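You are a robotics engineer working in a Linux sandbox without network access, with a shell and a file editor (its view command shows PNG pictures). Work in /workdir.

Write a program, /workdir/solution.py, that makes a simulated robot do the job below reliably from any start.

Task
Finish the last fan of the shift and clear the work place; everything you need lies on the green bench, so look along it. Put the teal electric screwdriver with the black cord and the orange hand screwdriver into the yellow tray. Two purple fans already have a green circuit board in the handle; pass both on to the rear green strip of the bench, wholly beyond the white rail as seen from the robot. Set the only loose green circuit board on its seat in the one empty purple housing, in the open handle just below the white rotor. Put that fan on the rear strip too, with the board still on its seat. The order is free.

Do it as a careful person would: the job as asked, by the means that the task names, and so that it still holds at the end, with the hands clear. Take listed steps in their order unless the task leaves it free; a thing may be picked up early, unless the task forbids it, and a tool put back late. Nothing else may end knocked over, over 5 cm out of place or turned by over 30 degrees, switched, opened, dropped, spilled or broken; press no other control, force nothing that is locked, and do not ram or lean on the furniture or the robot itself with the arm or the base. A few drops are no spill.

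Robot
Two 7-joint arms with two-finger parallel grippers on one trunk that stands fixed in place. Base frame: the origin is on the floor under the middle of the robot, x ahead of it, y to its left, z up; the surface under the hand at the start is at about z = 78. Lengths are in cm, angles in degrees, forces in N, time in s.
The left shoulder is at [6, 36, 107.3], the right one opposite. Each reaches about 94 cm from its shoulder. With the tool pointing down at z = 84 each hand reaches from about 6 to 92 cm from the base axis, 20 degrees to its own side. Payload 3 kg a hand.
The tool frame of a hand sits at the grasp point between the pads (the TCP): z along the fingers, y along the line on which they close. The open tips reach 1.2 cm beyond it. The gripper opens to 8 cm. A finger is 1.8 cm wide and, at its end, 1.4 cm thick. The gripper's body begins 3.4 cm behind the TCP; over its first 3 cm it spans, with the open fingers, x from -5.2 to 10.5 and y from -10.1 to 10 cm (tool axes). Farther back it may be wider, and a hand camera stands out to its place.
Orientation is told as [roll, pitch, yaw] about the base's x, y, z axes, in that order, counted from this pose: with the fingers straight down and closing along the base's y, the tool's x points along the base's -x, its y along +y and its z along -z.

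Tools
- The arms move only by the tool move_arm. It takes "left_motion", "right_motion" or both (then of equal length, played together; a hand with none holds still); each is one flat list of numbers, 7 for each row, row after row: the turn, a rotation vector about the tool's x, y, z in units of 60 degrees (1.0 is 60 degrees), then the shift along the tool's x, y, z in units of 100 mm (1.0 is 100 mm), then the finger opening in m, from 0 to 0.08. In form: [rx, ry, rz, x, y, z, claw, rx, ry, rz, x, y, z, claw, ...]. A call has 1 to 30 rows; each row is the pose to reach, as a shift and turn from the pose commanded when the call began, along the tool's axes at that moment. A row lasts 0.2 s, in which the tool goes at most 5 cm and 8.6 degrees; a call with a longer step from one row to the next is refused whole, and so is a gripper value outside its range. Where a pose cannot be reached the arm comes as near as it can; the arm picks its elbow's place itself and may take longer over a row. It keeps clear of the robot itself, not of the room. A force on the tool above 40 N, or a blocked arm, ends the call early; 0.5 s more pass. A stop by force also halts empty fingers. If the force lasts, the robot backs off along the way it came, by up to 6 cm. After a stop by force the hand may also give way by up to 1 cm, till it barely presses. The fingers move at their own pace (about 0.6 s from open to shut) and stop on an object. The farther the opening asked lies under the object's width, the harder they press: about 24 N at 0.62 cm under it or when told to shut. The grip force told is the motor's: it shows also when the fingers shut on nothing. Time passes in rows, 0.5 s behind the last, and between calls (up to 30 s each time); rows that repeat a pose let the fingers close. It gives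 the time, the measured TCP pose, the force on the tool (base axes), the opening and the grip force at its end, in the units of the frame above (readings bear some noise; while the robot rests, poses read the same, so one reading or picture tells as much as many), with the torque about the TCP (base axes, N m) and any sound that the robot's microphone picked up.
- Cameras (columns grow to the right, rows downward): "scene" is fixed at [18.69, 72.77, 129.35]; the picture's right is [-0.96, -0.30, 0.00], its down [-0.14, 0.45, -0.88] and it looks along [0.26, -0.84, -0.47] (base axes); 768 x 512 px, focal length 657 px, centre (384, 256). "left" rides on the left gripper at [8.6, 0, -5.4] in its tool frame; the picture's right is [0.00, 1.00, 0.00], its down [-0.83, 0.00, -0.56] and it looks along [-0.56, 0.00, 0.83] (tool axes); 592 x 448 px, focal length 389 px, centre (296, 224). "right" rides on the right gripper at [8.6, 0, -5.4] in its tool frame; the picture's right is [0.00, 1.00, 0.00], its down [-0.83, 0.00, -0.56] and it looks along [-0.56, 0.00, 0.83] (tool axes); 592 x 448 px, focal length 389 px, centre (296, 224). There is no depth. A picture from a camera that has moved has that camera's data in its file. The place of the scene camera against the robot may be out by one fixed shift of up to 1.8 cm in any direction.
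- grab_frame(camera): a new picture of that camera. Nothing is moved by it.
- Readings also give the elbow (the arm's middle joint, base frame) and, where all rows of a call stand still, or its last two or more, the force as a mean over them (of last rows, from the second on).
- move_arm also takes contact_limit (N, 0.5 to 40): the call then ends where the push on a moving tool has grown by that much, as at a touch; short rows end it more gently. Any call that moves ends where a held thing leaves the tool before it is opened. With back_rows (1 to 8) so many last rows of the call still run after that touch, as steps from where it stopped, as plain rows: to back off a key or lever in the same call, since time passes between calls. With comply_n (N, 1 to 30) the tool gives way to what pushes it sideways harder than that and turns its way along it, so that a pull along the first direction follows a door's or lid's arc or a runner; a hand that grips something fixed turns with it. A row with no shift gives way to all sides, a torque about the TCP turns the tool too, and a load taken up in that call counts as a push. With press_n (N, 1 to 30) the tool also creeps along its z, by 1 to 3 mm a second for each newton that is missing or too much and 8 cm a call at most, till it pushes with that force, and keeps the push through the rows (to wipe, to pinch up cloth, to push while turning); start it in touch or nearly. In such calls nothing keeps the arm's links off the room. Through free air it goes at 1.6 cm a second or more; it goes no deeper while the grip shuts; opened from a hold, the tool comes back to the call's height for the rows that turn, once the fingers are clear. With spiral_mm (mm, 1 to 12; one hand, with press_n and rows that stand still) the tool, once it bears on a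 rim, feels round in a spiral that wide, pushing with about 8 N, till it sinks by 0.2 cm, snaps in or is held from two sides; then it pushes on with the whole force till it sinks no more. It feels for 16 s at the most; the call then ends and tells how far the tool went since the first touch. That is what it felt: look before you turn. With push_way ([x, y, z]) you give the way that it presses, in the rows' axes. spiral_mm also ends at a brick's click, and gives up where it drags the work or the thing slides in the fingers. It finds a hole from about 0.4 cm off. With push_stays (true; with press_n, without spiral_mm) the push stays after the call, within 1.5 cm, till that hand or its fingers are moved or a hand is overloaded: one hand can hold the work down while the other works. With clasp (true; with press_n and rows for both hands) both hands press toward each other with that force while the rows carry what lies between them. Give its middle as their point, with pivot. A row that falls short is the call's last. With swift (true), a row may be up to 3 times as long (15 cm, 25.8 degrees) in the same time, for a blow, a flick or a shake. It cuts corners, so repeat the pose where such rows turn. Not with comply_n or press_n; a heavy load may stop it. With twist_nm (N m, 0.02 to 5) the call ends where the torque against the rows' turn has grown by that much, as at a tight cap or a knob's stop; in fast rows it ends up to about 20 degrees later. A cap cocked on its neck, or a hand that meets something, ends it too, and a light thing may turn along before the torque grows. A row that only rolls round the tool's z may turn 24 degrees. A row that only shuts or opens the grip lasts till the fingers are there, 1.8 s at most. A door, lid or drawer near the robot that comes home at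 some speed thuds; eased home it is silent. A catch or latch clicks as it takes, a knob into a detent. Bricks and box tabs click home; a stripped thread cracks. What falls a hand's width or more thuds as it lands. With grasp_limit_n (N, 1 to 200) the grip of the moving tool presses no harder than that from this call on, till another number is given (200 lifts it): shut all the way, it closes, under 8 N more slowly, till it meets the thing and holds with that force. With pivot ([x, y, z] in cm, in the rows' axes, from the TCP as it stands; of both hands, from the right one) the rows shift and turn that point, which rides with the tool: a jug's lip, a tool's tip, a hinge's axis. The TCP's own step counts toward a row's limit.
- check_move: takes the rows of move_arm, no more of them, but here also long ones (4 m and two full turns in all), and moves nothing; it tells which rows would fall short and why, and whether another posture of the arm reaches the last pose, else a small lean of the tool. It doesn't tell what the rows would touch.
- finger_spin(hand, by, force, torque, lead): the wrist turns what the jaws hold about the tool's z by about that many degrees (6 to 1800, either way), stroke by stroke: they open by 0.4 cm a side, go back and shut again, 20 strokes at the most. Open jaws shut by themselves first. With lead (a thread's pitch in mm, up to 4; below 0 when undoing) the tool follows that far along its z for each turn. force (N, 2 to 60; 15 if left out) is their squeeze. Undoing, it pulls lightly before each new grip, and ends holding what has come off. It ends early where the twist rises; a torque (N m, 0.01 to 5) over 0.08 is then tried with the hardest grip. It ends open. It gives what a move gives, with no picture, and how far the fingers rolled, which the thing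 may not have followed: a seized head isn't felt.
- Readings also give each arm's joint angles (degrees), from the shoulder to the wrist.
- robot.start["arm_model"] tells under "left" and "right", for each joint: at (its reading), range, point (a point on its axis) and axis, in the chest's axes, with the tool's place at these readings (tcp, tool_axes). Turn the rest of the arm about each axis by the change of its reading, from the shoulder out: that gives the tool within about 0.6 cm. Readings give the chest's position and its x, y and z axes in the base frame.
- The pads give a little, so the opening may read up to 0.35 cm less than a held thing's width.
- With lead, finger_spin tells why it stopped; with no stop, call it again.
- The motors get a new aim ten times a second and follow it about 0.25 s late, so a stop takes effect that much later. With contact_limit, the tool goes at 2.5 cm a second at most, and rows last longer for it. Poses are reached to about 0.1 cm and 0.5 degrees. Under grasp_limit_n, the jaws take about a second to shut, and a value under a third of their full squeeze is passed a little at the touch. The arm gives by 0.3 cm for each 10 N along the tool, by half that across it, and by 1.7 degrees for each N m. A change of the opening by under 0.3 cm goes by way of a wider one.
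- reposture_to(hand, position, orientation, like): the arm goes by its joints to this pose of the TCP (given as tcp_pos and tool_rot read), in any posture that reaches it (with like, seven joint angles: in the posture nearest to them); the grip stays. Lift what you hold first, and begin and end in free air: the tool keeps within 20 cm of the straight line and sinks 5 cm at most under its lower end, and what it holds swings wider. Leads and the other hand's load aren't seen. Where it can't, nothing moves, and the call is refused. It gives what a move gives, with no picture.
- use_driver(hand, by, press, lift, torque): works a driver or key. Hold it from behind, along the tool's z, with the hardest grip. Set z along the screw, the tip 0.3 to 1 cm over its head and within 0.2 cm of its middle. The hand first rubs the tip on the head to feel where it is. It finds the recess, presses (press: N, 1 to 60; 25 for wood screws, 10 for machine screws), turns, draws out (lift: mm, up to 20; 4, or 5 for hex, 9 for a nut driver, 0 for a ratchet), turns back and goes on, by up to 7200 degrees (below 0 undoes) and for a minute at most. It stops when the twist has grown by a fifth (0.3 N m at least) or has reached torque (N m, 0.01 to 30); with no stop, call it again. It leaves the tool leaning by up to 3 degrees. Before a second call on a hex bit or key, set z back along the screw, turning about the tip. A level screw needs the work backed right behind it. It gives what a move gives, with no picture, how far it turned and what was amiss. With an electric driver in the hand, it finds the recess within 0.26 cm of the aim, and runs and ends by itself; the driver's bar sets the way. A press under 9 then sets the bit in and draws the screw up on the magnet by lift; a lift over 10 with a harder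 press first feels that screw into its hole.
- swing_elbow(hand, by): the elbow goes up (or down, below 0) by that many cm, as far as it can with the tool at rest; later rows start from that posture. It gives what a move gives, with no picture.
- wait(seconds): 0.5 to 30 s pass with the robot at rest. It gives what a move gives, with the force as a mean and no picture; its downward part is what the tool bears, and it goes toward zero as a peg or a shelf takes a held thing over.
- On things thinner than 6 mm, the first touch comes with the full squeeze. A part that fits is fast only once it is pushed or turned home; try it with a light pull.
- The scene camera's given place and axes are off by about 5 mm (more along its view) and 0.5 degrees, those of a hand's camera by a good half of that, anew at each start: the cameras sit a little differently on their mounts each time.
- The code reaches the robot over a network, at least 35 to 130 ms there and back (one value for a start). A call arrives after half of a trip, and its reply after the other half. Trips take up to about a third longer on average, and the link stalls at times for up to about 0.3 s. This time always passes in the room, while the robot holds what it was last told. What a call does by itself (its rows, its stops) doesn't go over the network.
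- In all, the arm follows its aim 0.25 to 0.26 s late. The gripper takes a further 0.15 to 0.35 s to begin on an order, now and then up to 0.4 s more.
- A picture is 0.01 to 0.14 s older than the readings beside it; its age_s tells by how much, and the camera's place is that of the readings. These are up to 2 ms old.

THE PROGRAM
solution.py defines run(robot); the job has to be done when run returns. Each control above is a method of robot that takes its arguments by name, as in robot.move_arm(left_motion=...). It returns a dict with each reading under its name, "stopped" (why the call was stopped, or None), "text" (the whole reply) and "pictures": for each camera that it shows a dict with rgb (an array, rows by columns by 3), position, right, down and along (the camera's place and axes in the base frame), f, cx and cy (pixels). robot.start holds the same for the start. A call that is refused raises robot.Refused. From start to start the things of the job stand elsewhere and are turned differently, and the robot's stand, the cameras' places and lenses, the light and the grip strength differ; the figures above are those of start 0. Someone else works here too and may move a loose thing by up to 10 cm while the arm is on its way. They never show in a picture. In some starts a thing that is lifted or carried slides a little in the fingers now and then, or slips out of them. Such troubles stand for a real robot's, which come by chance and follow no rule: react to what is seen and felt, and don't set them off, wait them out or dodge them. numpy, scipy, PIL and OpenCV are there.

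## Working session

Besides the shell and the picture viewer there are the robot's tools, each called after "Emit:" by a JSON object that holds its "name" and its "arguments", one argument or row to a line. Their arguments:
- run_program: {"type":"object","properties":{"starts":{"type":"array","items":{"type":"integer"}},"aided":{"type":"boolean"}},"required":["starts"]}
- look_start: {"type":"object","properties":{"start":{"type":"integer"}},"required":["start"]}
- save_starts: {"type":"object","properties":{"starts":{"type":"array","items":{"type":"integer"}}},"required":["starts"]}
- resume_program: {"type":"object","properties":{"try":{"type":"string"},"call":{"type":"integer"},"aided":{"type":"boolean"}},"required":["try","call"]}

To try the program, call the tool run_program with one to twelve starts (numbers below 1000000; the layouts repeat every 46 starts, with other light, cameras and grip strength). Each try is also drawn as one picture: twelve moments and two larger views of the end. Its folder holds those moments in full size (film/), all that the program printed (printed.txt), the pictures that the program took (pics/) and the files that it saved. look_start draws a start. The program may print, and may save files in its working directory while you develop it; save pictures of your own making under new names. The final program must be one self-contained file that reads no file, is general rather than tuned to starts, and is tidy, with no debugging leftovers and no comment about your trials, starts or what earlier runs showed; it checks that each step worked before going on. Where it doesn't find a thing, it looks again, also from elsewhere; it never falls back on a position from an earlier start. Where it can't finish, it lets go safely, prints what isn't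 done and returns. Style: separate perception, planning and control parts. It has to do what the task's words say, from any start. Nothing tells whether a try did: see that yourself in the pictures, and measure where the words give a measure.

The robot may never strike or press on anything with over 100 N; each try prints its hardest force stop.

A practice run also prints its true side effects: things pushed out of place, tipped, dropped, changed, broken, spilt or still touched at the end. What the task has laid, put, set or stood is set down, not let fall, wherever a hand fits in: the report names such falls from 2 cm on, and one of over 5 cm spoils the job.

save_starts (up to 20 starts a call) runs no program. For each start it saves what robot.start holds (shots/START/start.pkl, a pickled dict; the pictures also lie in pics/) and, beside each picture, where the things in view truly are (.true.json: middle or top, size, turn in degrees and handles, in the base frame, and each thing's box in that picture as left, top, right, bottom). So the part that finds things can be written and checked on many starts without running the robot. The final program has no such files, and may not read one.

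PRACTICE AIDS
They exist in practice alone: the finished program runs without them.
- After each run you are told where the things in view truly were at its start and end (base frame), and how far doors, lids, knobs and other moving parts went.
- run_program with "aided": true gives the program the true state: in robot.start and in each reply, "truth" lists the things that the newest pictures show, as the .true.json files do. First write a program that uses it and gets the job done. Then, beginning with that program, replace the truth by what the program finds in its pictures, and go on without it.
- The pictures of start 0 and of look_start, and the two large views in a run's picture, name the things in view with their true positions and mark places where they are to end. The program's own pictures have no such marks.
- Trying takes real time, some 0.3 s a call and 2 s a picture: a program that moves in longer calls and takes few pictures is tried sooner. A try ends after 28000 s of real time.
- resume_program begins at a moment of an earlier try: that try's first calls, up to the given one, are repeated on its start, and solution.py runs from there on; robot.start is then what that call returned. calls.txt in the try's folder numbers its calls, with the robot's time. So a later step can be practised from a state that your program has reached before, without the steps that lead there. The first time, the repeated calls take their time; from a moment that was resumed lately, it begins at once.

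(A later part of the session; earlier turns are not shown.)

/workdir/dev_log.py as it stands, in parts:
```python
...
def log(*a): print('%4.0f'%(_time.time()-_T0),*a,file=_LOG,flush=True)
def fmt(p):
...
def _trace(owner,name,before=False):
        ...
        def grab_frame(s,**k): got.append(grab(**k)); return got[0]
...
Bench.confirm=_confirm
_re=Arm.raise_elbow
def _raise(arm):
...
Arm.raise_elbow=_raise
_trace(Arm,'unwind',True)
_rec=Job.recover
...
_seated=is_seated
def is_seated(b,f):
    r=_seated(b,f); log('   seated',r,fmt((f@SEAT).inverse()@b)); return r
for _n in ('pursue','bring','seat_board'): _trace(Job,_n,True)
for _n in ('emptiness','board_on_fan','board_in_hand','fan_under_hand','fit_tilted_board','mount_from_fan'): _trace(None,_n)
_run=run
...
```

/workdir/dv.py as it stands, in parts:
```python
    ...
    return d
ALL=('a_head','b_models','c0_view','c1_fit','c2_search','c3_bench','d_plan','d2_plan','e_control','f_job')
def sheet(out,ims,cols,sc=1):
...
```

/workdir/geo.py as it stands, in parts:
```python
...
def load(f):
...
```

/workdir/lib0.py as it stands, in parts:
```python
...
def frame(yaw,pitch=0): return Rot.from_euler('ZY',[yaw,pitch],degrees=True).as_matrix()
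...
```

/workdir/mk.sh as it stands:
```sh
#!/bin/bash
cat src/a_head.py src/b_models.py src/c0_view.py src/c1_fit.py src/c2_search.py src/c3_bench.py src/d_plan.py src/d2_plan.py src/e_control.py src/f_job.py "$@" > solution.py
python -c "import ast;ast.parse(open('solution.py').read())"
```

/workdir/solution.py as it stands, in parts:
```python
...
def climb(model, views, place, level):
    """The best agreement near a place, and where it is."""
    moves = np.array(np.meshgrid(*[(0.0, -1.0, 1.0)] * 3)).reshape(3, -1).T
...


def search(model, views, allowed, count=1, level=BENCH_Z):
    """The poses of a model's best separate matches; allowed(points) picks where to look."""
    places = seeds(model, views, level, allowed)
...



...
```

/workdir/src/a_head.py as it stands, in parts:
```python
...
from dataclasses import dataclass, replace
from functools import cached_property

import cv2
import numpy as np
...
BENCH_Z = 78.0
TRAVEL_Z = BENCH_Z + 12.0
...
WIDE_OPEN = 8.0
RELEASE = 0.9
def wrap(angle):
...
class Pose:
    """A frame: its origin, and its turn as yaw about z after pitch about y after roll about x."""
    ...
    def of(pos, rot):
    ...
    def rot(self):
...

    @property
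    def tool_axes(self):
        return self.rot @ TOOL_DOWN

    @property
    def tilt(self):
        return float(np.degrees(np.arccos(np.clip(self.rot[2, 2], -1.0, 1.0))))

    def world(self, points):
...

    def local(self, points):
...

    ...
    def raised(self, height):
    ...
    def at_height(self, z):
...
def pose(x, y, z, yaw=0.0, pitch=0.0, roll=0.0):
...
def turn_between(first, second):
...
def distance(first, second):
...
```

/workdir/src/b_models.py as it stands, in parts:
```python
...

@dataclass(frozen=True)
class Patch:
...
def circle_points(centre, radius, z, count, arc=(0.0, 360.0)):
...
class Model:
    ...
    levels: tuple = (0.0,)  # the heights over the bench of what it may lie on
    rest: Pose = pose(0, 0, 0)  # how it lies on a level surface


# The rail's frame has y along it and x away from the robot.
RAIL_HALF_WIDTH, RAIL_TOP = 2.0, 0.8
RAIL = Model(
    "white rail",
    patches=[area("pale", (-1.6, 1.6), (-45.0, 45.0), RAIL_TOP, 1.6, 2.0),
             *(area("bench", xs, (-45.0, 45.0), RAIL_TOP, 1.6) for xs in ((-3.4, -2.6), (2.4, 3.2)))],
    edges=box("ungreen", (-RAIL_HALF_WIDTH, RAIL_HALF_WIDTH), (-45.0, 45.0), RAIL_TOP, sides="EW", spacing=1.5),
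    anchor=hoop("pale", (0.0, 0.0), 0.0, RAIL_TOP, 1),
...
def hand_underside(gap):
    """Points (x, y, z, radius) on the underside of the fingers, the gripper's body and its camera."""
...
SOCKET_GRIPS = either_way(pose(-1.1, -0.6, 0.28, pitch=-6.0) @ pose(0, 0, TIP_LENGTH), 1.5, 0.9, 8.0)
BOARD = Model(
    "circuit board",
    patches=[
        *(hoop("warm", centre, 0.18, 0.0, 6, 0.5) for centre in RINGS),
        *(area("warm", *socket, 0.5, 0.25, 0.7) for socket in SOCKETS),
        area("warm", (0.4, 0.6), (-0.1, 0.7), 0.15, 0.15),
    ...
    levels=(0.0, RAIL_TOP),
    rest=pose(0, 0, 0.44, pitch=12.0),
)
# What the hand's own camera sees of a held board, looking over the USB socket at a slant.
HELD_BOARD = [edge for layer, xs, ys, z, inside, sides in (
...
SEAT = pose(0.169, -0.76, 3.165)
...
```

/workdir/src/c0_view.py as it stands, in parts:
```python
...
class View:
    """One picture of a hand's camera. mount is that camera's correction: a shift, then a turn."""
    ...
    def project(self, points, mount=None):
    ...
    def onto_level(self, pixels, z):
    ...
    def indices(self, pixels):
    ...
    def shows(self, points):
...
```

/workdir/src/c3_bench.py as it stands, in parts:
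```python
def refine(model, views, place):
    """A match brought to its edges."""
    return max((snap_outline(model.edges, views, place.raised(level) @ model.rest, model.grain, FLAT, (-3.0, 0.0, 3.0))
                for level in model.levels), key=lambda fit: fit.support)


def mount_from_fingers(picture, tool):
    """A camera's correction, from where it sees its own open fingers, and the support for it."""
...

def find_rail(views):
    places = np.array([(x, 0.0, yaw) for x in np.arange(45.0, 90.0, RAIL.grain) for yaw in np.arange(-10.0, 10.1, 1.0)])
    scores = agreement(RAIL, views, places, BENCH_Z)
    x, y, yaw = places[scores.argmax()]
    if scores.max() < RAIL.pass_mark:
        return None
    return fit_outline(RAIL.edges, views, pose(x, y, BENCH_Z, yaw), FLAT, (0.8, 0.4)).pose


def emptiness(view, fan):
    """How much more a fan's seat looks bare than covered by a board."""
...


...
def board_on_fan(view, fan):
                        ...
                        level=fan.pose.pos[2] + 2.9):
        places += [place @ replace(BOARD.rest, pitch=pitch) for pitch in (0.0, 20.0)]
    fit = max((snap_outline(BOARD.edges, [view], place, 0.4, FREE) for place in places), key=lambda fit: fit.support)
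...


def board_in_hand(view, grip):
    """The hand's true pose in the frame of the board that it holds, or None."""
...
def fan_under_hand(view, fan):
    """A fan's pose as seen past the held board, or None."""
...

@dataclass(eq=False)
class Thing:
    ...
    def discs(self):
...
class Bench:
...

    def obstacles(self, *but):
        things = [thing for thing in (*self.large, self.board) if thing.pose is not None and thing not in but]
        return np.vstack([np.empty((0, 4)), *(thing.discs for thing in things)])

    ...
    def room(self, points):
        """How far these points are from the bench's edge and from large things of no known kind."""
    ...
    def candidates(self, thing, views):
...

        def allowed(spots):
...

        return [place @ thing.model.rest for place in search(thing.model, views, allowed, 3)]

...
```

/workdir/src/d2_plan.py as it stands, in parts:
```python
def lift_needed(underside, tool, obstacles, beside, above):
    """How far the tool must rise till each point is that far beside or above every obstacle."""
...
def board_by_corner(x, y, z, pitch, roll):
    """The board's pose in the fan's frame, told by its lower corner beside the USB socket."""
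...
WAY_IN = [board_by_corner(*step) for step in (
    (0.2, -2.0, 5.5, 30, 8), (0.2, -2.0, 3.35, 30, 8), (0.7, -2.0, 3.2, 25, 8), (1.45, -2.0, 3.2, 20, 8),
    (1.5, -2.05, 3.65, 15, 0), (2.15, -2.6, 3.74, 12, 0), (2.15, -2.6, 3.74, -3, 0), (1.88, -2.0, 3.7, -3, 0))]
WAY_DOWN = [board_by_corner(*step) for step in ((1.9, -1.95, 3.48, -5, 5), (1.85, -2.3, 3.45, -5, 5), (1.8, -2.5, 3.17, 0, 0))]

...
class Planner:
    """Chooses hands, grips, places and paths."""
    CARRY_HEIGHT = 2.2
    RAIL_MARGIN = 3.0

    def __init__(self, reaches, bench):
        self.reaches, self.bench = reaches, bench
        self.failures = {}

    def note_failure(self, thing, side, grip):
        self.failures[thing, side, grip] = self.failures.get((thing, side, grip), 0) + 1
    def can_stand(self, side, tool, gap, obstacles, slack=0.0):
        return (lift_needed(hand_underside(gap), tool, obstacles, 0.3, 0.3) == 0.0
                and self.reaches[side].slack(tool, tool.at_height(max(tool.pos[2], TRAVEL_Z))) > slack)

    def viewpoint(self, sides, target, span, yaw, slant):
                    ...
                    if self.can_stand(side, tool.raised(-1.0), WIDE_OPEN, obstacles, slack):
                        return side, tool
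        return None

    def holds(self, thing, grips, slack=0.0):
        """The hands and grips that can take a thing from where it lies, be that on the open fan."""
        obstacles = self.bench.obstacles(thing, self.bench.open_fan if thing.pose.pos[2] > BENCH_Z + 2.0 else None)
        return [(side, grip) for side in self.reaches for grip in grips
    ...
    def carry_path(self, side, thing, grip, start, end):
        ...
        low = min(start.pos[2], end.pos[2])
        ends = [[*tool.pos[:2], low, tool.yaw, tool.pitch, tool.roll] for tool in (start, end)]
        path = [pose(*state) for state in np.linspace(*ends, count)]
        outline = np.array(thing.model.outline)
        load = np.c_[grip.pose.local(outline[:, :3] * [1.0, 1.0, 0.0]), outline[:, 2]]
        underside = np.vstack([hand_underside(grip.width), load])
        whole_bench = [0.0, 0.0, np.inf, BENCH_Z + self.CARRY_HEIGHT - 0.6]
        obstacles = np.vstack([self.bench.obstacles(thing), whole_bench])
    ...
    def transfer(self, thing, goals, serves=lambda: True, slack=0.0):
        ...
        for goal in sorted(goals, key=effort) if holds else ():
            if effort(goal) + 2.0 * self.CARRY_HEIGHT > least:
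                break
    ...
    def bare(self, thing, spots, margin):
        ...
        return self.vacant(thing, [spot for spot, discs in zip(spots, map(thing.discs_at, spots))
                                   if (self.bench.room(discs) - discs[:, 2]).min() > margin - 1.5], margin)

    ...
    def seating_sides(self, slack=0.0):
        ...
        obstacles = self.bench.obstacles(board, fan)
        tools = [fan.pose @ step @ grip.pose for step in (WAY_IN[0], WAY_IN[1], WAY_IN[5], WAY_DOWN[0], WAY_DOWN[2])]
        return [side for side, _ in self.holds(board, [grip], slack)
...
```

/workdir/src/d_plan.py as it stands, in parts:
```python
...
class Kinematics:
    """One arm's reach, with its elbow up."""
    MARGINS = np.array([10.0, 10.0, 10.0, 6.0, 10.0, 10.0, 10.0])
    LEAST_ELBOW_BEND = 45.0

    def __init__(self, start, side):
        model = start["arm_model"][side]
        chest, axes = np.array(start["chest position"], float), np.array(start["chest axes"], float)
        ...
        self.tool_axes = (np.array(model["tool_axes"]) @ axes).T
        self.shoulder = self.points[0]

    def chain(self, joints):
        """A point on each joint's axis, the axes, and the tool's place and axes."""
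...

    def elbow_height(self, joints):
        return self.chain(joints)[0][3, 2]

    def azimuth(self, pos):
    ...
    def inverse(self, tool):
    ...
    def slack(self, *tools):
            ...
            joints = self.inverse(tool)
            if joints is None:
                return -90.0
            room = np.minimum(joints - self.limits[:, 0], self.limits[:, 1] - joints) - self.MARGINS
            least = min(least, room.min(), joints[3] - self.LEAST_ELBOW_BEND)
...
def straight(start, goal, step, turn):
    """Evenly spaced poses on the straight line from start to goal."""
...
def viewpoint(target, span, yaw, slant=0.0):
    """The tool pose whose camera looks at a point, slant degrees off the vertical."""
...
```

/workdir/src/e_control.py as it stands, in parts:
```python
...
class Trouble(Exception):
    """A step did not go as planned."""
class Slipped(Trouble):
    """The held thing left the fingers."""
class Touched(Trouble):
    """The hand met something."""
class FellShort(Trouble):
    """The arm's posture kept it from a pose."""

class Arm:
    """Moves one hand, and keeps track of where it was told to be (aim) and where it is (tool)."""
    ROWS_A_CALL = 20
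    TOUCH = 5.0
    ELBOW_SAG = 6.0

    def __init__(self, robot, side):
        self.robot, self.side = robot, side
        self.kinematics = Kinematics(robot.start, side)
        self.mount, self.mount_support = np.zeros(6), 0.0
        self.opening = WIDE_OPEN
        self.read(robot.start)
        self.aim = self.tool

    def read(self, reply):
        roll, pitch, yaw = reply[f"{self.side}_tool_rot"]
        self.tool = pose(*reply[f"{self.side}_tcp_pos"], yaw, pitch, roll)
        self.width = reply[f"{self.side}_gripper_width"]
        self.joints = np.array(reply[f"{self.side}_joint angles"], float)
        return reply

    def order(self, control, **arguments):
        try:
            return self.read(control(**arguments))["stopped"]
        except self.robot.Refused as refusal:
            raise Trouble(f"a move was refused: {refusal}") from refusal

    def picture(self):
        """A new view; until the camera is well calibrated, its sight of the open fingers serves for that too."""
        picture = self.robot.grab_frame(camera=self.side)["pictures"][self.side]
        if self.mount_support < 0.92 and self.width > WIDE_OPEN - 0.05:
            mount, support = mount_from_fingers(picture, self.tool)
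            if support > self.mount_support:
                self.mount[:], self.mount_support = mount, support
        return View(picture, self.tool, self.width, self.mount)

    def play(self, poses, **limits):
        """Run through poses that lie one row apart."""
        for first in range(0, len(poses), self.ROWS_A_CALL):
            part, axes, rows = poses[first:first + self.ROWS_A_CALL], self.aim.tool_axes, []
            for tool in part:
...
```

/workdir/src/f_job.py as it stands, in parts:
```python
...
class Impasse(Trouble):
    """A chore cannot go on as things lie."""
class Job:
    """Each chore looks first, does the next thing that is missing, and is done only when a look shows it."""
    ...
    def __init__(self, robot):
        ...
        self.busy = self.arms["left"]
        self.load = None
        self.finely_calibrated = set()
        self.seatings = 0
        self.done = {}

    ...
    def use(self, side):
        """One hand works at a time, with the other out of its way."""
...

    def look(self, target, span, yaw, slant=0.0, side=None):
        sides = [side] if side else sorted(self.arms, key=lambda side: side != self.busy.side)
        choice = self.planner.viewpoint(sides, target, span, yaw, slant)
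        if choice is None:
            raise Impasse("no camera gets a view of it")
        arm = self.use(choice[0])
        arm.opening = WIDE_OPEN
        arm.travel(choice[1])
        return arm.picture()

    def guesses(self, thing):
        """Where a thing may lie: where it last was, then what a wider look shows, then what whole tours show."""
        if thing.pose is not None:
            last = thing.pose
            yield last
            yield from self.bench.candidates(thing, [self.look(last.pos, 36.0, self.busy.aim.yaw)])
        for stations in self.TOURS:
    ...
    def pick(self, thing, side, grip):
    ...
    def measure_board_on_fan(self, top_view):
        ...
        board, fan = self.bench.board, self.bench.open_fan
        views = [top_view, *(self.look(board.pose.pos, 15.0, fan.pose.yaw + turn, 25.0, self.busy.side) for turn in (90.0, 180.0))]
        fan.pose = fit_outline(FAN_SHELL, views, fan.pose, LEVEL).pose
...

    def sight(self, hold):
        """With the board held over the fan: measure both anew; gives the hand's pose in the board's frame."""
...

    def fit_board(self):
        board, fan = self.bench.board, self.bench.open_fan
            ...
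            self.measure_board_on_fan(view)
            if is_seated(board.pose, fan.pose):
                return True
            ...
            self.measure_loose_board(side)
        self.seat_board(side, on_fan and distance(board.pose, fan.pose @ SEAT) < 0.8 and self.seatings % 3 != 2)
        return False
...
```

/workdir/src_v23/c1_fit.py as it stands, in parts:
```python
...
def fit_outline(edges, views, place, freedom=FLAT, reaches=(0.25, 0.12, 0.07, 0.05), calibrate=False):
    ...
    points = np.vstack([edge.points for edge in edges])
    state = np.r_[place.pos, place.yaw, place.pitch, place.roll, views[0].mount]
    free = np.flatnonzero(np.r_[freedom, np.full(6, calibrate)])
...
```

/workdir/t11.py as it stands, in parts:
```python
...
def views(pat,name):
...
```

View /workdir/v/a.png

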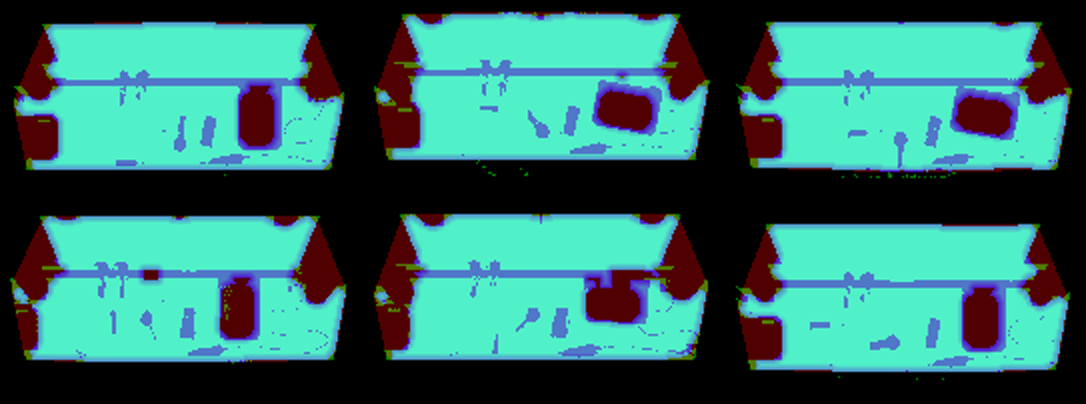

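```bash
cd /workdir && cp -r src src_v25 && python - <<'E'
import json,glob
j=json.load(open(glob.glob('shots/3/**/*scene.true.json',recursive=True)[0]))
L=j if isinstance(j,list) else list(j.values())[0]
for o in L:
    if 'board' in o['name'] or 'current fan h' in o['name']: print(o)
E
python - <<'E'
import re
def sub(f,a,b,n=1):
    s=open(f).read(); assert s.count(a)>=1,(f,a); open(f,'w').write(s.replace(a,b) if n==0 else s.replace(a,b,n))
f='/workdir/src/e_control.py'
s=open(f).read()
head=s[:s.index('class Arm:')]
body='''class Arm:
    """Moves one hand, and keeps track of where it was told to be (aim) and where it is (tool)."""
    ROWS_A_CALL = 20
    TOUCH = 5.0
    FREE_Z = BENCH_Z + 24.0

    def __init__(self, robot, side):
        self.robot, self.side = robot, side
        self.kinematics = Kinematics(robot.start, side)
        self.mount, self.mount_support = np.zeros(6), 0.0
        self.opening, self.held_width = WIDE_OPEN, 0.0
        self.read(robot.start)
        self.aim = self.tool

    def read(self, reply):
        roll, pitch, yaw = reply[f"{self.side}_tool_rot"]
        self.tool = pose(*reply[f"{self.side}_tcp_pos"], yaw, pitch, roll)
        self.width = reply[f"{self.side}_gripper_width"]
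        self.force = float(np.linalg.norm(reply[f"{self.side}_wrist_force"]))
        self.joints = np.array(reply[f"{self.side}_joint angles"], float)
        return reply

    def order(self, control, **arguments):
        try:
            return self.read(control(**arguments))["stopped"] or ""
        except self.robot.Refused as refusal:
            raise Trouble(f"a move was refused: {refusal}") from refusal

    def picture(self):
        """A new view; until the camera is well calibrated, its sight of the open fingers serves for that too."""
        picture = self.robot.grab_frame(camera=self.side)["pictures"][self.side]
        if self.mount_support < 0.92 and self.width > WIDE_OPEN - 0.05:
            mount, support = mount_from_fingers(picture, self.tool)
            if support > self.mount_support:
                self.mount[:], self.mount_support = mount, support
        return View(picture, self.tool, self.width, self.mount)

    def play(self, poses, **limits):
        """Run through poses that lie one row apart."""
        for first in range(0, len(poses), self.ROWS_A_CALL):
            part, axes, rows = poses[first:first + self.ROWS_A_CALL], self.aim.tool_axes, []
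            for tool in part:
                turn = Rotation.from_matrix(axes.T @ tool.tool_axes).as_rotvec(degrees=True)
                rows += [*(turn / 60.0), *((tool.pos - self.aim.pos) @ axes / 10.0), self.opening / 100.0]
            stopped = self.order(self.robot.move_arm, **{f"{self.side}_motion": [float(v) for v in rows]}, **limits)
            arrived = not stopped and distance(self.tool, part[-1]) < 1.0 and turn_between(self.tool, part[-1]) < 5.0
            self.aim = part[-1] if arrived else self.tool
            if "left the tool" in stopped or self.width < 0.5 * self.held_width - 0.05:
                self.held_width = 0.0
                raise Slipped("the held thing left the fingers")
            if stopped:
                raise Touched(stopped)
            if not arrived:
                raise FellShort(f"the {self.side} arm fell short")

    def move(self, *goals, step=4.0, turn=7.5, **limits):
        """Go through the goals in straight lines."""
        poses = [self.aim]
        for goal in goals:
            poses += straight(poses[-1], goal, step, turn)
        self.play(poses[1:], **limits)

    def swing(self, goal, step=4.0, turn=7.5):
        """Rise over all things, swing over to above the goal, and sink to it."""
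        start, end = (tool.at_height(max(tool.pos[2], TRAVEL_Z)) for tool in (self.aim, goal))
        self.play(straight(self.aim, start, step, turn) + self.kinematics.swing(start, end, step, turn)
                  + straight(end, goal, step, turn))

    def travel(self, goal):
        """Bring the empty hand to a pose, with the arm in about the posture that the plans count on."""
        with suppress(FellShort):
            self.swing(goal)
            if not self.kinematics.is_wound(self.joints, goal):
                return
        with suppress(Trouble):
            self.unwind(goal.at_height(max(goal.pos[2], self.FREE_Z)))
        self.swing(goal)

    def unwind(self, goal):
        """Rise into free air and go to a pose by the joints, in the posture that the plans count on."""
        joints = self.kinematics.inverse(goal)
        if joints is not None:
            with suppress(FellShort):
                self.move(self.aim.at_height(max(self.aim.pos[2], self.FREE_Z)))
            self.order(self.robot.reposture_to, hand=self.side, position=goal.pos.tolist(),
                       orientation=[float(goal.roll), float(goal.pitch), float(goal.yaw)], like=joints.tolist())
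            self.aim = self.tool

    def settle(self, goal, within=0.06, tries=3):
        """Take out what is left between the measured pose and the goal."""
        for _ in range(tries):
            if distance(self.tool, goal) < within and turn_between(self.tool, goal) < 10.0 * within:
                return
            if self.force > self.TOUCH:
                raise Touched("the hand bears on something")
            turned = goal.rot @ self.tool.rot.T @ self.aim.rot
            self.play([Pose.of(self.aim.pos + goal.pos - self.tool.pos, turned)] * 2)

    def fingers(self, opening, force=200):
        """Open or shut the fingers and wait till they stand."""
        self.opening = opening
        for _ in range(4):
            before = self.width
            self.play([self.aim] * 4, grasp_limit_n=force)
            if min(abs(self.width - opening), abs(self.width - before)) < 0.1:
                return

    def take(self, tool, grip):
        """Sink from above onto a grip and shut the fingers."""
        self.move(tool.raised(0.45), contact_limit=self.TOUCH)
        self.settle(tool.raised(0.45))
        self.move(tool, step=0.15)
        self.settle(tool)
        self.fingers(0.0, grip.force)
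        if abs(self.width - grip.width) > 0.2 * grip.width:
            raise Trouble(f"the fingers met {self.width:.1f} cm instead of {grip.width:.1f} cm")
        self.held_width = self.width

    def carry(self, path):
        self.move(path[0], step=1.0)
        self.move(*path[1:], step=2.0, turn=4.5)

    def set_down(self, tool, leeway):
        """Sink till the held thing rests, let go and rise clear of it; it may rest leeway cm higher than planned."""
        with suppress(Touched):
            self.move(tool, contact_limit=self.TOUCH)
        if self.tool.pos[2] - tool.pos[2] > leeway:
            raise Touched("the held thing met something on its way down")
        self.release()

    def release(self, by=RELEASE):
        self.held_width = 0.0
        self.fingers(min(WIDE_OPEN, self.width + by))
        self.move(self.aim.raised(3.0), step=0.5)
'''
open(f,'w').write(head+body)

f='/workdir/src/d_plan.py'
sub(f,'''    LEAST_ELBOW_BEND = 45.0
''','''    LEAST_ELBOW_BEND = 45.0
    WRIST = np.array([0.0, 0.0, 28.0])
    SHOULDER_RADIUS = 20.0
''')
sub(f,'''    def elbow_height(self, joints):
        return self.chain(joints)[0][3, 2]
''','''    def is_wound(self, joints, tool):
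        """Whether the shoulder has turned over, or the elbow has sunk far under its planned place."""
        planned = self.inverse(tool)
        return planned is not None and (abs(joints[2]) > 65.0 or self.chain(planned)[0][3, 2] - self.chain(joints)[0][3, 2] > 7.0)
''')
sub(f,'''            if joints is None:
                return -90.0
''','''            if joints is None or np.linalg.norm(tool.world(self.WRIST)[:2] - self.other_shoulder[:2]) < self.SHOULDER_RADIUS:
                return -90.0
''')
sub(f,'''        self.shoulder = self.points[0]
''','''        self.shoulder, self.other_shoulder = self.points[0], self.points[0] * [1.0, -1.0, 1.0]
''')

f='/workdir/src/c3_bench.py'
sub(f,'''        things = [thing for thing in (*self.large, self.board) if thing.pose is not None and thing not in but]
''','''        things = [thing for thing in (*self.large, self.board) if thing.pose is not None and thing not in but and not self.is_on_fan(thing)]
''')
sub(f,'''    def obstacles(self, *but):
''','''    def is_on_fan(self, thing):
        return thing is self.board and thing.pose.pos[2] > BENCH_Z + 2.0

    def obstacles(self, *but):
''')
f='/workdir/src/d2_plan.py'
sub(f,"self.bench.open_fan if thing.pose.pos[2] > BENCH_Z + 2.0 else None)","self.bench.open_fan if self.bench.is_on_fan(thing) else None)")
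sub(f,"(self.bench.room(discs) - discs[:, 2]).min() > margin - 1.5], margin)","(self.bench.room(discs) - discs[:, 2]).min() > margin], margin)")
E
```

```text
Traceback (most recent call last):
  File "<stdin>", line 4, in <module>
TypeError: 'float' object is not iterable
```

```bash
cd /workdir && python - <<'E'
import json,glob
j=json.load(open(glob.glob('shots/3/**/*scene.true.json',recursive=True)[0]))
for k,v in j.items():
    if isinstance(v,list):
        for o in v:
            if 'board' in o['name'] or 'current fan h' in o['name']: print(o)
    else: print(k,v)
E
grep -n "is_on_fan\|is_wound" src/*.py | cut -c1-120
```

```text
time_s 0.0
{'name': 'circuit board', 'centre': [53.5, 0.7, 78.4], 'size': [3.5, 2.8, 0.9], 'yaw': 171.0, 'tilt': 12, 'foot_top_z': [77.6, 79.3], 'box': [306, 326, 340, 345]}
{'name': 'current fan board seat', 'top': [34.1, 1.1, 80.8], 'size': [3.8, 2.9], 'yaw': -91.0}
{'name': 'current fan housing', 'centre': [34.8, 1.4, 80.5], 'size': [7.8, 16.7, 5.0], 'yaw': -91.0, 'tilt': 0, 'foot_top_z': [78.0, 83.0], 'box': [400, 308, 543, 370]}
src/c3_bench.py:125:    def is_on_fan(self, thing):
src/c3_bench.py:129:        things = [thing for thing in (*self.large, self.board) if thing.pose is not None and thing n
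src/d2_plan.py:58:        obstacles = self.bench.obstacles(thing, self.bench.open_fan if self.bench.is_on_fan(thing) els
src/d_plan.py:36:    def is_wound(self, joints, tool):
src/e_control.py:95:            if not self.kinematics.is_wound(self.joints, goal):
```

```bash
cd /workdir && cat > ed.py <<'E'
def sub(f,a,b,n=1):
    f='/workdir/src/'+f+'.py'
    s=open(f).read(); assert s.count(a)>=1,(f,a); open(f,'w').write(s.replace(a,b) if n==0 else s.replace(a,b,n))
def between(f,a,b,new):
    f='/workdir/src/'+f+'.py'
    s=open(f).read(); i=s.index(a); j=s.index(b,i) if b else len(s); open(f,'w').write(s[:i]+new+s[j:])
E
cat > src/c2_search.py <<'E'


def agreement(model, views, places):
    """How well the pictures agree, from 0 to 1, with a model at each (x, y, z, yaw, pitch, roll)."""
    points = np.vstack([patch.points for patch in model.patches])
    turns = Rotation.from_euler("ZYX", places[:, 3:], degrees=True).as_matrix()
    world = points @ turns.transpose(0, 2, 1) + places[:, None, :3]
    ends = np.cumsum([len(patch.points) for patch in model.patches])
    total, seen = np.full(world.shape[:2], 0.004, np.float32), np.full(world.shape[:2], 0.01, np.float32)
    for view in views:
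        near = np.flatnonzero(view.shows(world[:, ::12]).any(axis=1))
        rows, columns = view.indices(view.project(world[near]))
        clear = view.clear[rows, columns]
        values = [view.layers[patch.layer][rows[:, end - len(patch.points):end], columns[:, end - len(patch.points):end]]
                  for patch, end in zip(model.patches, ends)]
        total[near] += np.hstack(values) * clear
        seen[near] += clear
    weights = np.concatenate([np.full(len(patch.points), patch.weight / len(patch.points)) for patch in model.patches])
    return (total / seen) @ weights / weights.sum()


def seeds(model, views, level, allowed):
    """Places of the model at rest on a level that put its anchor on a pixel of its colour."""
    anchor = model.rest.world(model.anchor.points[0])
    spots = []
    for view in views:
        rows, columns = np.nonzero((view.layers[model.anchor.layer] > 0.6) & view.clear)
        spots.append(view.onto_level(np.c_[columns, rows], level + anchor[2])[:, :2])
    spots = np.unique(np.round(np.vstack(spots) / model.grain), axis=0) * model.grain
    spots = spots[allowed(spots)] if len(spots) else spots
    turned = [pose(0, 0, level, yaw) @ pose(*-anchor[:2], 0.0) @ model.rest for yaw in range(0, 360, 12)]
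    return np.vstack([np.pad(spots, ((0, 0), (0, 4))) + place.values for place in turned])


def climb(model, views, place, freedom=FLAT):
    """The best agreement near a place, and where it is."""
    moves = np.array(list(product(*[(0.0, -1.0, 1.0) if free else (0.0,) for free in freedom])))
    for size in (0.5,) * int(freedom.sum()) + (0.25, 0.25, 0.25, 0.12, 0.12):
        places = place + moves * size * np.repeat([model.grain, 10.0], 3)
        scores = agreement(model, views, places)
        place = places[scores.argmax()]
    return float(scores.max()), pose(*place)


def search(model, views, allowed, count=1, level=BENCH_Z):
    """The poses of a model's best separate matches; allowed(points) picks where to look."""
    places = seeds(model, views, level, allowed)
    if not len(places):
        return []
    scores = np.concatenate([agreement(model, views, part) for part in np.array_split(places, len(places) // 3000 + 1)])
    found = []
    for _ in range(count + 4):
        if scores.max() <= 0.0:
            break
        place = places[scores.argmax()]
        found.append(climb(model, views, place))
        scores[(np.linalg.norm(places[:, :2] - place[:2], axis=1) < 4.0 * model.grain)
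               & (np.abs(wrap(places[:, 3] - place[3])) < 40.0)] = 0.0
    matches = []
    for score, place in sorted(found, key=lambda match: -match[0]):
        anchor = place.world(model.anchor.points)
        if score > model.pass_mark and all(np.linalg.norm(anchor - other.world(model.anchor.points)) > 5.0 for other in matches):
            matches.append(place)
    return matches[:count]
E
python - <<'E'
from ed import *
sub('a_head','from functools import cached_property\n','from functools import cached_property\nfrom itertools import product\n')
sub('a_head','''    @property
    def tool_axes(self):''','''    @property
    def values(self):
        return np.r_[self.pos, self.yaw, self.pitch, self.roll]

    @property
    def tool_axes(self):''')
sub('c1_fit','state = np.r_[place.pos, place.yaw, place.pitch, place.roll, views[0].mount]','state = np.r_[place.values, views[0].mount]')
sub('c3_bench','place.raised(level) @ model.rest, model.grain','place.raised(level), model.grain')
between('c3_bench','def find_rail','def emptiness','''def find_rail(views):
    places = np.array([(x, 0, BENCH_Z, yaw, 0, 0) for x in np.arange(45.0, 90.0, RAIL.grain) for yaw in np.arange(-10.0, 10.1, 1.0)])
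    scores = agreement(RAIL, views, places)
    if scores.max() < RAIL.pass_mark:
        return None
    return fit_outline(RAIL.edges, views, pose(*places[scores.argmax()]), FLAT, (0.8, 0.4)).pose


''')
sub('c3_bench','places += [place @ replace(BOARD.rest, pitch=pitch) for pitch in (0.0, 20.0)]','places += [replace(place, pitch=pitch) for pitch in (0.0, 20.0)]')
sub('c3_bench','return [place @ thing.model.rest for place in search(thing.model, views, allowed, 3)]','return search(thing.model, views, allowed, 3)')
sub('b_models','''    rest: Pose = pose(0, 0, 0)  # how it lies on a level surface
''','''    rest: Pose = pose(0, 0, 0)  # how it lies on a level surface
    carry_height: float = 2.2  # how far over the bare bench it is carried

    @cached_property
    def underside(self):
        """Points (x, y, z, radius) under it: the middle of each disc of its outline, and that disc's rim."""
        bottom = -self.rest.pos[2]
        rims = np.vstack([circle_points(disc[:2], disc[2], bottom, 8) for disc in self.outline])
        return np.vstack([[(x, y, bottom, radius) for x, y, radius, _ in self.outline], np.pad(rims, ((0, 0), (0, 1)))])
''')
sub('b_models','''    rest=pose(0, 0, 0.44, pitch=12.0),
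''','''    rest=pose(0, 0, 0.44, pitch=12.0),
    carry_height=1.2,
''')
sub('d2_plan','''        outline = np.array(thing.model.outline)
        load = np.c_[grip.pose.local(outline[:, :3] * [1.0, 1.0, 0.0]), outline[:, 2]]
''','''        load = np.c_[grip.pose.local(thing.model.underside[:, :3]), thing.model.underside[:, 3]]
''')
sub('d2_plan','BENCH_Z + self.CARRY_HEIGHT - 0.6]','BENCH_Z + thing.model.carry_height - 0.6]')
sub('d2_plan','2.0 * self.CARRY_HEIGHT','2.0 * thing.model.carry_height')
sub('d2_plan','    CARRY_HEIGHT = 2.2\n','')
sub('d2_plan','''        ends = [[*tool.pos[:2], low, tool.yaw, tool.pitch, tool.roll] for tool in (start, end)]
        path = [pose(*state) for state in np.linspace(*ends, count)]
''','''        path = [pose(*values).at_height(low) for values in np.linspace(start.values, end.values, count)]
''')
sub('d2_plan','''        self.failures = {}
''','''        self.failures = {}
        self.missed = {side: [] for side in reaches}
''')
sub('d2_plan','''        return (lift_needed(hand_underside(gap), tool, obstacles, 0.3, 0.3) == 0.0
''','''        return (lift_needed(hand_underside(gap), tool, obstacles, 0.3, 0.3) == 0.0
                and all(distance(tool, missed) > 4.0 or turn_between(tool, missed) > 25.0 for missed in self.missed[side])
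''')
between('d2_plan','WAY_DOWN = ','@dataclass','''# From over the seat, the board's corner dips between the ribs and feels for one of them; then the board is laid flat.
OVER_SEAT = board_by_corner(1.83, -2.12, 3.55, 0, 0)
WAY_DOWN = [board_by_corner(*step) for step in (
    (1.83, -2.1, 3.5, 3, 4), (1.83, -2.1, 3.15, 3, 4), (1.88, -2.26, 3.12, 3, 4), (1.88, -2.24, 3.03, 0, 0))]


''')
sub('d2_plan','WAY_IN[5], WAY_DOWN[0], WAY_DOWN[2])','WAY_IN[5], WAY_DOWN[1], WAY_DOWN[3])')
E
python t35.py
```

```text
 0 | f l(82,28,-90)h2.2t6 | f l(82,16,-90)h2.2t3 | b l | f r(79,-8,30)h2.2t26 | h r(48,-34,14)h4.6t90 | e l(33,13,97)h2.2t0 r(49,-42,25)h4.6t72 11s
 1 | f l(82,28,-90)h2.2t6 | f l(82,16,-90)h2.2t3 | b f: r(48,14,53)h2.2t30 r | f r(79,-8,30)h2.2t23 | h r(53,-45,-166)h4.6t75 | e l(33,13,97)h2.2t0 r(49,-39,25)h4.6t72 15s
 2 | f l(87,28,-90)h2.2t6 | f l(87,16,-90)h2.2t3 | b l | f l(82,46,180)h2.2t48 | h r(49,-44,95)h4.6t6 | e l(38,7,97)h2.9t0 r(56,-44,106)h4.6t9 36s
 3 | f l(82,28,-90)h2.2t6 | f l(82,16,-90)h2.2t3 | b f: r(35,1,-121)h2.2t30 r | f l(81,0,-120)h2.2t1 | h r(57,-38,-84)h4.6t0 | e l(33,7,97)h2.9t0 r(50,-42,107)h4.6t10 30s
 4 | f l(87,38,-90)h2.2t6 | f l(87,26,-90)h2.2t3 | b f: r(46,17,-68)h2.2t0 r | f l(87,14,-90)h2.2t22 | h l(53,-24,14)h4.6t171 | e r(54,-32,25)h4.6t72 3s
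 5 | f l(87,32,-90)h2.2t6 | f l(87,20,-90)h2.2t3 | b f: r(46,7,-135)h2.2t0 r | f r(84,-16,-150)h2.2t15 | h r(64,-34,-79)h4.6t71 | e l(38,18,97)h2.2t0 r(58,-39,112)h4.6t15 14s
 6 | f l(82,28,-90)h2.2t6 | f l(82,16,-90)h2.2t3 | b f: r(38,4,-170)h2.2t0 r | f l(77,2,180)h2.2t10 | h l(41,30,-88)h2.2t0 r(48,-34,14)h4.6t102 | e l(33,13,97)h2.2t0 r(49,-42,25)h4.6t72 14s
 7 | f l(87,32,-90)h2.2t6 | f l(87,20,-90)h2.2t3 | b f: r(60,11,-154)h2.2t30 l | f r(84,-16,-150)h2.2t4 | h l(53,-29,14)h4.6t82 | e l(38,18,97)h2.2t0 r(54,-37,25)h4.6t72 24s
 8 | f l(87,38,-90)h2.2t6 | f l(87,26,-90)h2.2t3 | b l | f l(87,14,-90)h2.2t55 | h r(53,-24,14)h4.6t11 | e r(54,-32,25)h4.6t72 12s
 9 | f l(87,38,-90)h2.2t6 | f l(87,26,-90)h2.2t3 | b r | f l(86,12,-120)h2.2t10 | h r(60,-32,-82)h4.6t82 | e r(53,-36,109)h4.6t12 2s
10 | f l(77,32,-90)h2.2t6 | f l(77,20,-90)h2.2t3 | b rl | f r(72,6,0)h2.2t1 | h r(51,-36,-77)h4.6t3 | e l(28,9,97)h2.9t0 r(45,-40,114)h4.6t17 20s
11 | f l(77,42,-90)h2.2t6 | f l(77,30,-90)h2.2t3 | b f: r(45,30,-89)h2.2t0 r | f l(77,18,-90)h2.2t1 | h r(40,-26,104)h4.6t76 | e l(47,-25,115)h4.6t18 3s
12 | f l(77,32,-90)h2.2t6 | f l(77,20,-90)h2.2t3 | b f: r(33,8,-88)h2.2t0 r | f r(77,8,-90)h2.2t2 | h r(32,20,128)h2.2t0 l(43,-32,12)h4.6t116 | e l(28,9,97)h2.9t0 r(43,-39,23)h4.6t74 13s
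13 | f l(77,32,-90)h2.2t6 | f l(77,20,-90)h2.2t3 | b f: r(30,4,-32)h2.2t75 l | f r(74,6,-30)h3.6t2 | h r(48,-40,-166)h4.6t6 | e l(44,-33,25)h4.6t72 16s
14 | f l(82,28,-90)h2.2t6 | f l(82,16,-90)h2.2t3 | b f: r(35,0,-59)h2.2t30 l | f r(81,0,-60)h2.2t1 | h r(48,-34,14)h4.6t53 | e l(33,13,97)h2.2t0 r(49,-42,25)h4.6t72 9s
15 | f l(77,32,-90)h2.2t6 | f l(77,20,-90)h2.2t3 | b r | f r(77,4,-90)h2.2t9 | h r(48,-40,-166)h4.6t64 | e l(44,-34,25)h4.6t72 3s
16 | f l(77,32,-90)h2.2t6 | f l(77,20,-90)h2.2t3 | b l | f l(76,4,120)h2.2t26 | h r(43,-29,14)h4.6t74 | e l(28,9,97)h2.9t0 r(44,-37,25)h4.6t72 14s
17 | f l(87,28,-90)h2.2t6 | f l(87,16,-90)h2.2t3 | b r | f r(87,-14,-90)h2.2t1 | h r(53,-34,14)h4.6t60 | e l(38,13,97)h2.2t0 r(54,-42,25)h4.6t73 8s
18 | f l(87,32,-90)h2.2t6 | f l(87,20,-90)h2.2t3 | b f: r(38,9,143)h2.2t75 l | f r(82,-16,180)h3.6t37 | h r(58,-40,-166)h4.6t6 | e l(38,18,97)h2.2t0 r(54,-34,25)h4.6t72 32s
19 | f l(87,32,-90)h2.2t6 | f l(87,20,-90)h2.2t3 | b l | f r(82,-8,0)h2.2t79 | h r(53,-29,14)h4.6t75 | e l(38,18,97)h2.2t0 r(54,-37,25)h4.6t72 18s
```

```bash
cd /workdir && python - <<'E'
from ed import *
sub('d2_plan',"discs[:, 2]).min() > margin], margin)","discs[:, 2]).min() > 0.6 * margin], margin)")
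between('f_job','    def look(','    def guesses','''    def look(self, target, span, yaw, slant=0.0, side=None):
        sides = [side] if side else sorted(self.arms, key=lambda side: side != self.busy.side)
        for _ in range(3):
            side, tool = self.planner.viewpoint(sides, target, span, yaw, slant)
            if side is None:
                break
            arm = self.use(side)
            arm.opening = WIDE_OPEN
            try:
                arm.travel(tool)
                return arm.picture()
            except FellShort:
                self.planner.missed[side].append(tool)
        raise Impasse("no camera gets a view of it")

''')
sub('d2_plan','''                        return side, tool
        return None
''','''                        return side, tool
        return None, None
''')
sub('f_job',"fan.pose.yaw + turn, 25.0, self.busy.side) for turn in (90.0, 180.0))]","fan.pose.yaw + turn, 25.0) for turn in (90.0, 180.0))]")
between('f_job','    def sight(','    def fit_board','''    def sight(self):
        """With the board held over the fan: measure both anew; gives the board's pose in the fan's frame."""
        fan, view = self.bench.open_fan, self.busy.picture()
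        hold, place = board_in_hand(view, self.hold), fan_under_hand(view, fan.pose)
        if hold is None or place is None:
            raise Trouble("the held board or the fan under it is not where it should be")
        self.hold, fan.pose = hold, place
        return place.inverse() @ view.tool @ hold.inverse()

    def guide(self, places, step):
        """Take the held board through places in the fan's frame."""
        for place in places:
            tool = self.bench.open_fan.pose @ place @ self.hold
            self.busy.move(tool, step=step, turn=2.0)
            self.busy.settle(tool, 0.25 * step + 0.02, 2)

    def lower_onto_seat(self):
        """With the held board under the leads: line it up and lay it down; tells whether it then lies on its seat."""
        for _ in range(3):
            self.sight()
            for _ in range(3):
                self.guide([OVER_SEAT], 0.1)
                if is_near(self.sight(), OVER_SEAT, 0.07, 1.5):
                    break
            self.guide(WAY_DOWN, 0.1)
            if is_seated(self.sight()):
                return True
        return False

    def seat_board(self, side, regrip):
        board, fan, grip = self.bench.board, self.bench.open_fan, SOCKET_GRIPS[0]
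        arm, self.hold = self.pick(board, side, grip), grip.pose
        arm.move(arm.aim.raised(0.3 if regrip else 1.0), step=0.3)
        arm.fingers(0.0, 2.0 * grip.force)
        if not regrip:
            self.carry(fan.pose @ replace(WAY_IN[0], pitch=0.0, roll=0.0) @ self.hold)
            self.guide(WAY_IN[:1], 0.5)
            self.sight()
        self.load = None
        self.guide([] if regrip else WAY_IN, 0.25)
        if not self.lower_onto_seat():
            self.guide([OVER_SEAT, *WAY_IN[::-1]], 0.25)
            self.sight()
            self.guide(WAY_IN, 0.25)
            self.lower_onto_seat()
        arm.release(0.4)

''')
sub('f_job','is_seated(board.pose, fan.pose)','is_seated(fan.pose.inverse() @ board.pose)')
sub('f_job',' < 0.8 and self.seatings % 3 != 2)',' < 0.8)')
sub('f_job','        self.seatings = 0\n','')
sub('f_job','        self.load = None\n        self.finely','        self.load = self.hold = None\n        self.finely')
between('c3_bench','def is_seated','@dataclass(eq=False)','''def is_near(place, goal, within, degrees):
    return distance(place, goal) < within and turn_between(place, goal) < degrees


def is_seated(board):
    """Whether a board, given in its fan's frame, lies on the seat."""
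    off = board.pos - SEAT.pos
    return np.linalg.norm(off[:2]) < 0.25 and off[2] < 0.14 and board.tilt < 3.5 and abs(board.yaw) < 6.0


''')
s=open('dev_log.py').read()
i=s.index('_re=Arm.raise_elbow'); j=s.index("_trace(Arm,'unwind'")
s=s[:i]+s[j:]
s=s.replace('''def is_seated(b,f):
    r=_seated(b,f); log('   seated',r,fmt((f@SEAT).inverse()@b)); return r''','''def is_seated(b):
    r=_seated(b); log('   seated',r,fmt(SEAT.inverse()@b)); return r
_sg=Job.sight
def _sight(job):
    f0=job.bench.open_fan.pose
    r=_sg(job); log('   sight v%d'%_N[0],'corner',fmt(r@pose(1.61,-1.42,-0.1)),'hold',fmt(job.hold),'fan',fmt(f0.inverse()@job.bench.open_fan.pose)); return r
Job.sight=_sight''').replace("'board_in_hand','fan_under_hand',","")
s=s.replace("_trace(Arm,'unwind',True)","""_uw=Arm.unwind
def _unwind(arm,g):
    log('   unwind',arm.side,fmt(g),arm.joints.round().astype(int).tolist())
    try: _uw(arm,g)
    except Trouble as e: log('   unwind failed',str(e)[:200]); raise
Arm.unwind=_unwind""")
open('dev_log.py','w').write(s)
E
cat > dev_seat.py <<'E'
_ch=Job.chores
Job.chores=lambda job:{k:v for k,v in _ch(job).items() if k.startswith('board')}
Job.ROUNDS=1; Job.TRIES=4
E
./mk.sh dev_log.py dev_seat.py; python t35.py 0 2 3 4 | cut -c1-250
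```

```text
 0 | f l(82,28,-90)h2.2t6 | f l(82,16,-90)h2.2t3 | b l | f r(79,-8,30)h2.2t26 | h r(48,-34,14)h4.6t90 | e l(30,-8,97)h2.2t0 r(49,-42,25)h4.6t73 5s
 2 | f l(87,28,-90)h2.2t6 | f l(87,16,-90)h2.2t3 | b l | f l(82,46,180)h2.2t48 | h r(49,-44,95)h4.6t6 | e l(35,-11,97)h2.2t0 r(56,-44,106)h4.6t9 16s
 3 | f l(82,28,-90)h2.2t6 | f l(82,16,-90)h2.2t3 | b f: r(35,1,-61)h2.2t30 rl | f r(81,0,-60)h2.2t1 | h r(57,-38,-84)h4.6t0 | e l(30,-8,97)h2.2t0 r(50,-42,107)h4.6t10 3s
 4 | f l(87,38,-90)h2.2t6 | f l(87,26,-90)h2.2t3 | b f: r(46,17,-68)h2.2t0 r | f l(87,14,-90)h2.2t22 | h l(53,-24,14)h4.6t171 | e r(54,-32,25)h4.6t72 3s
```

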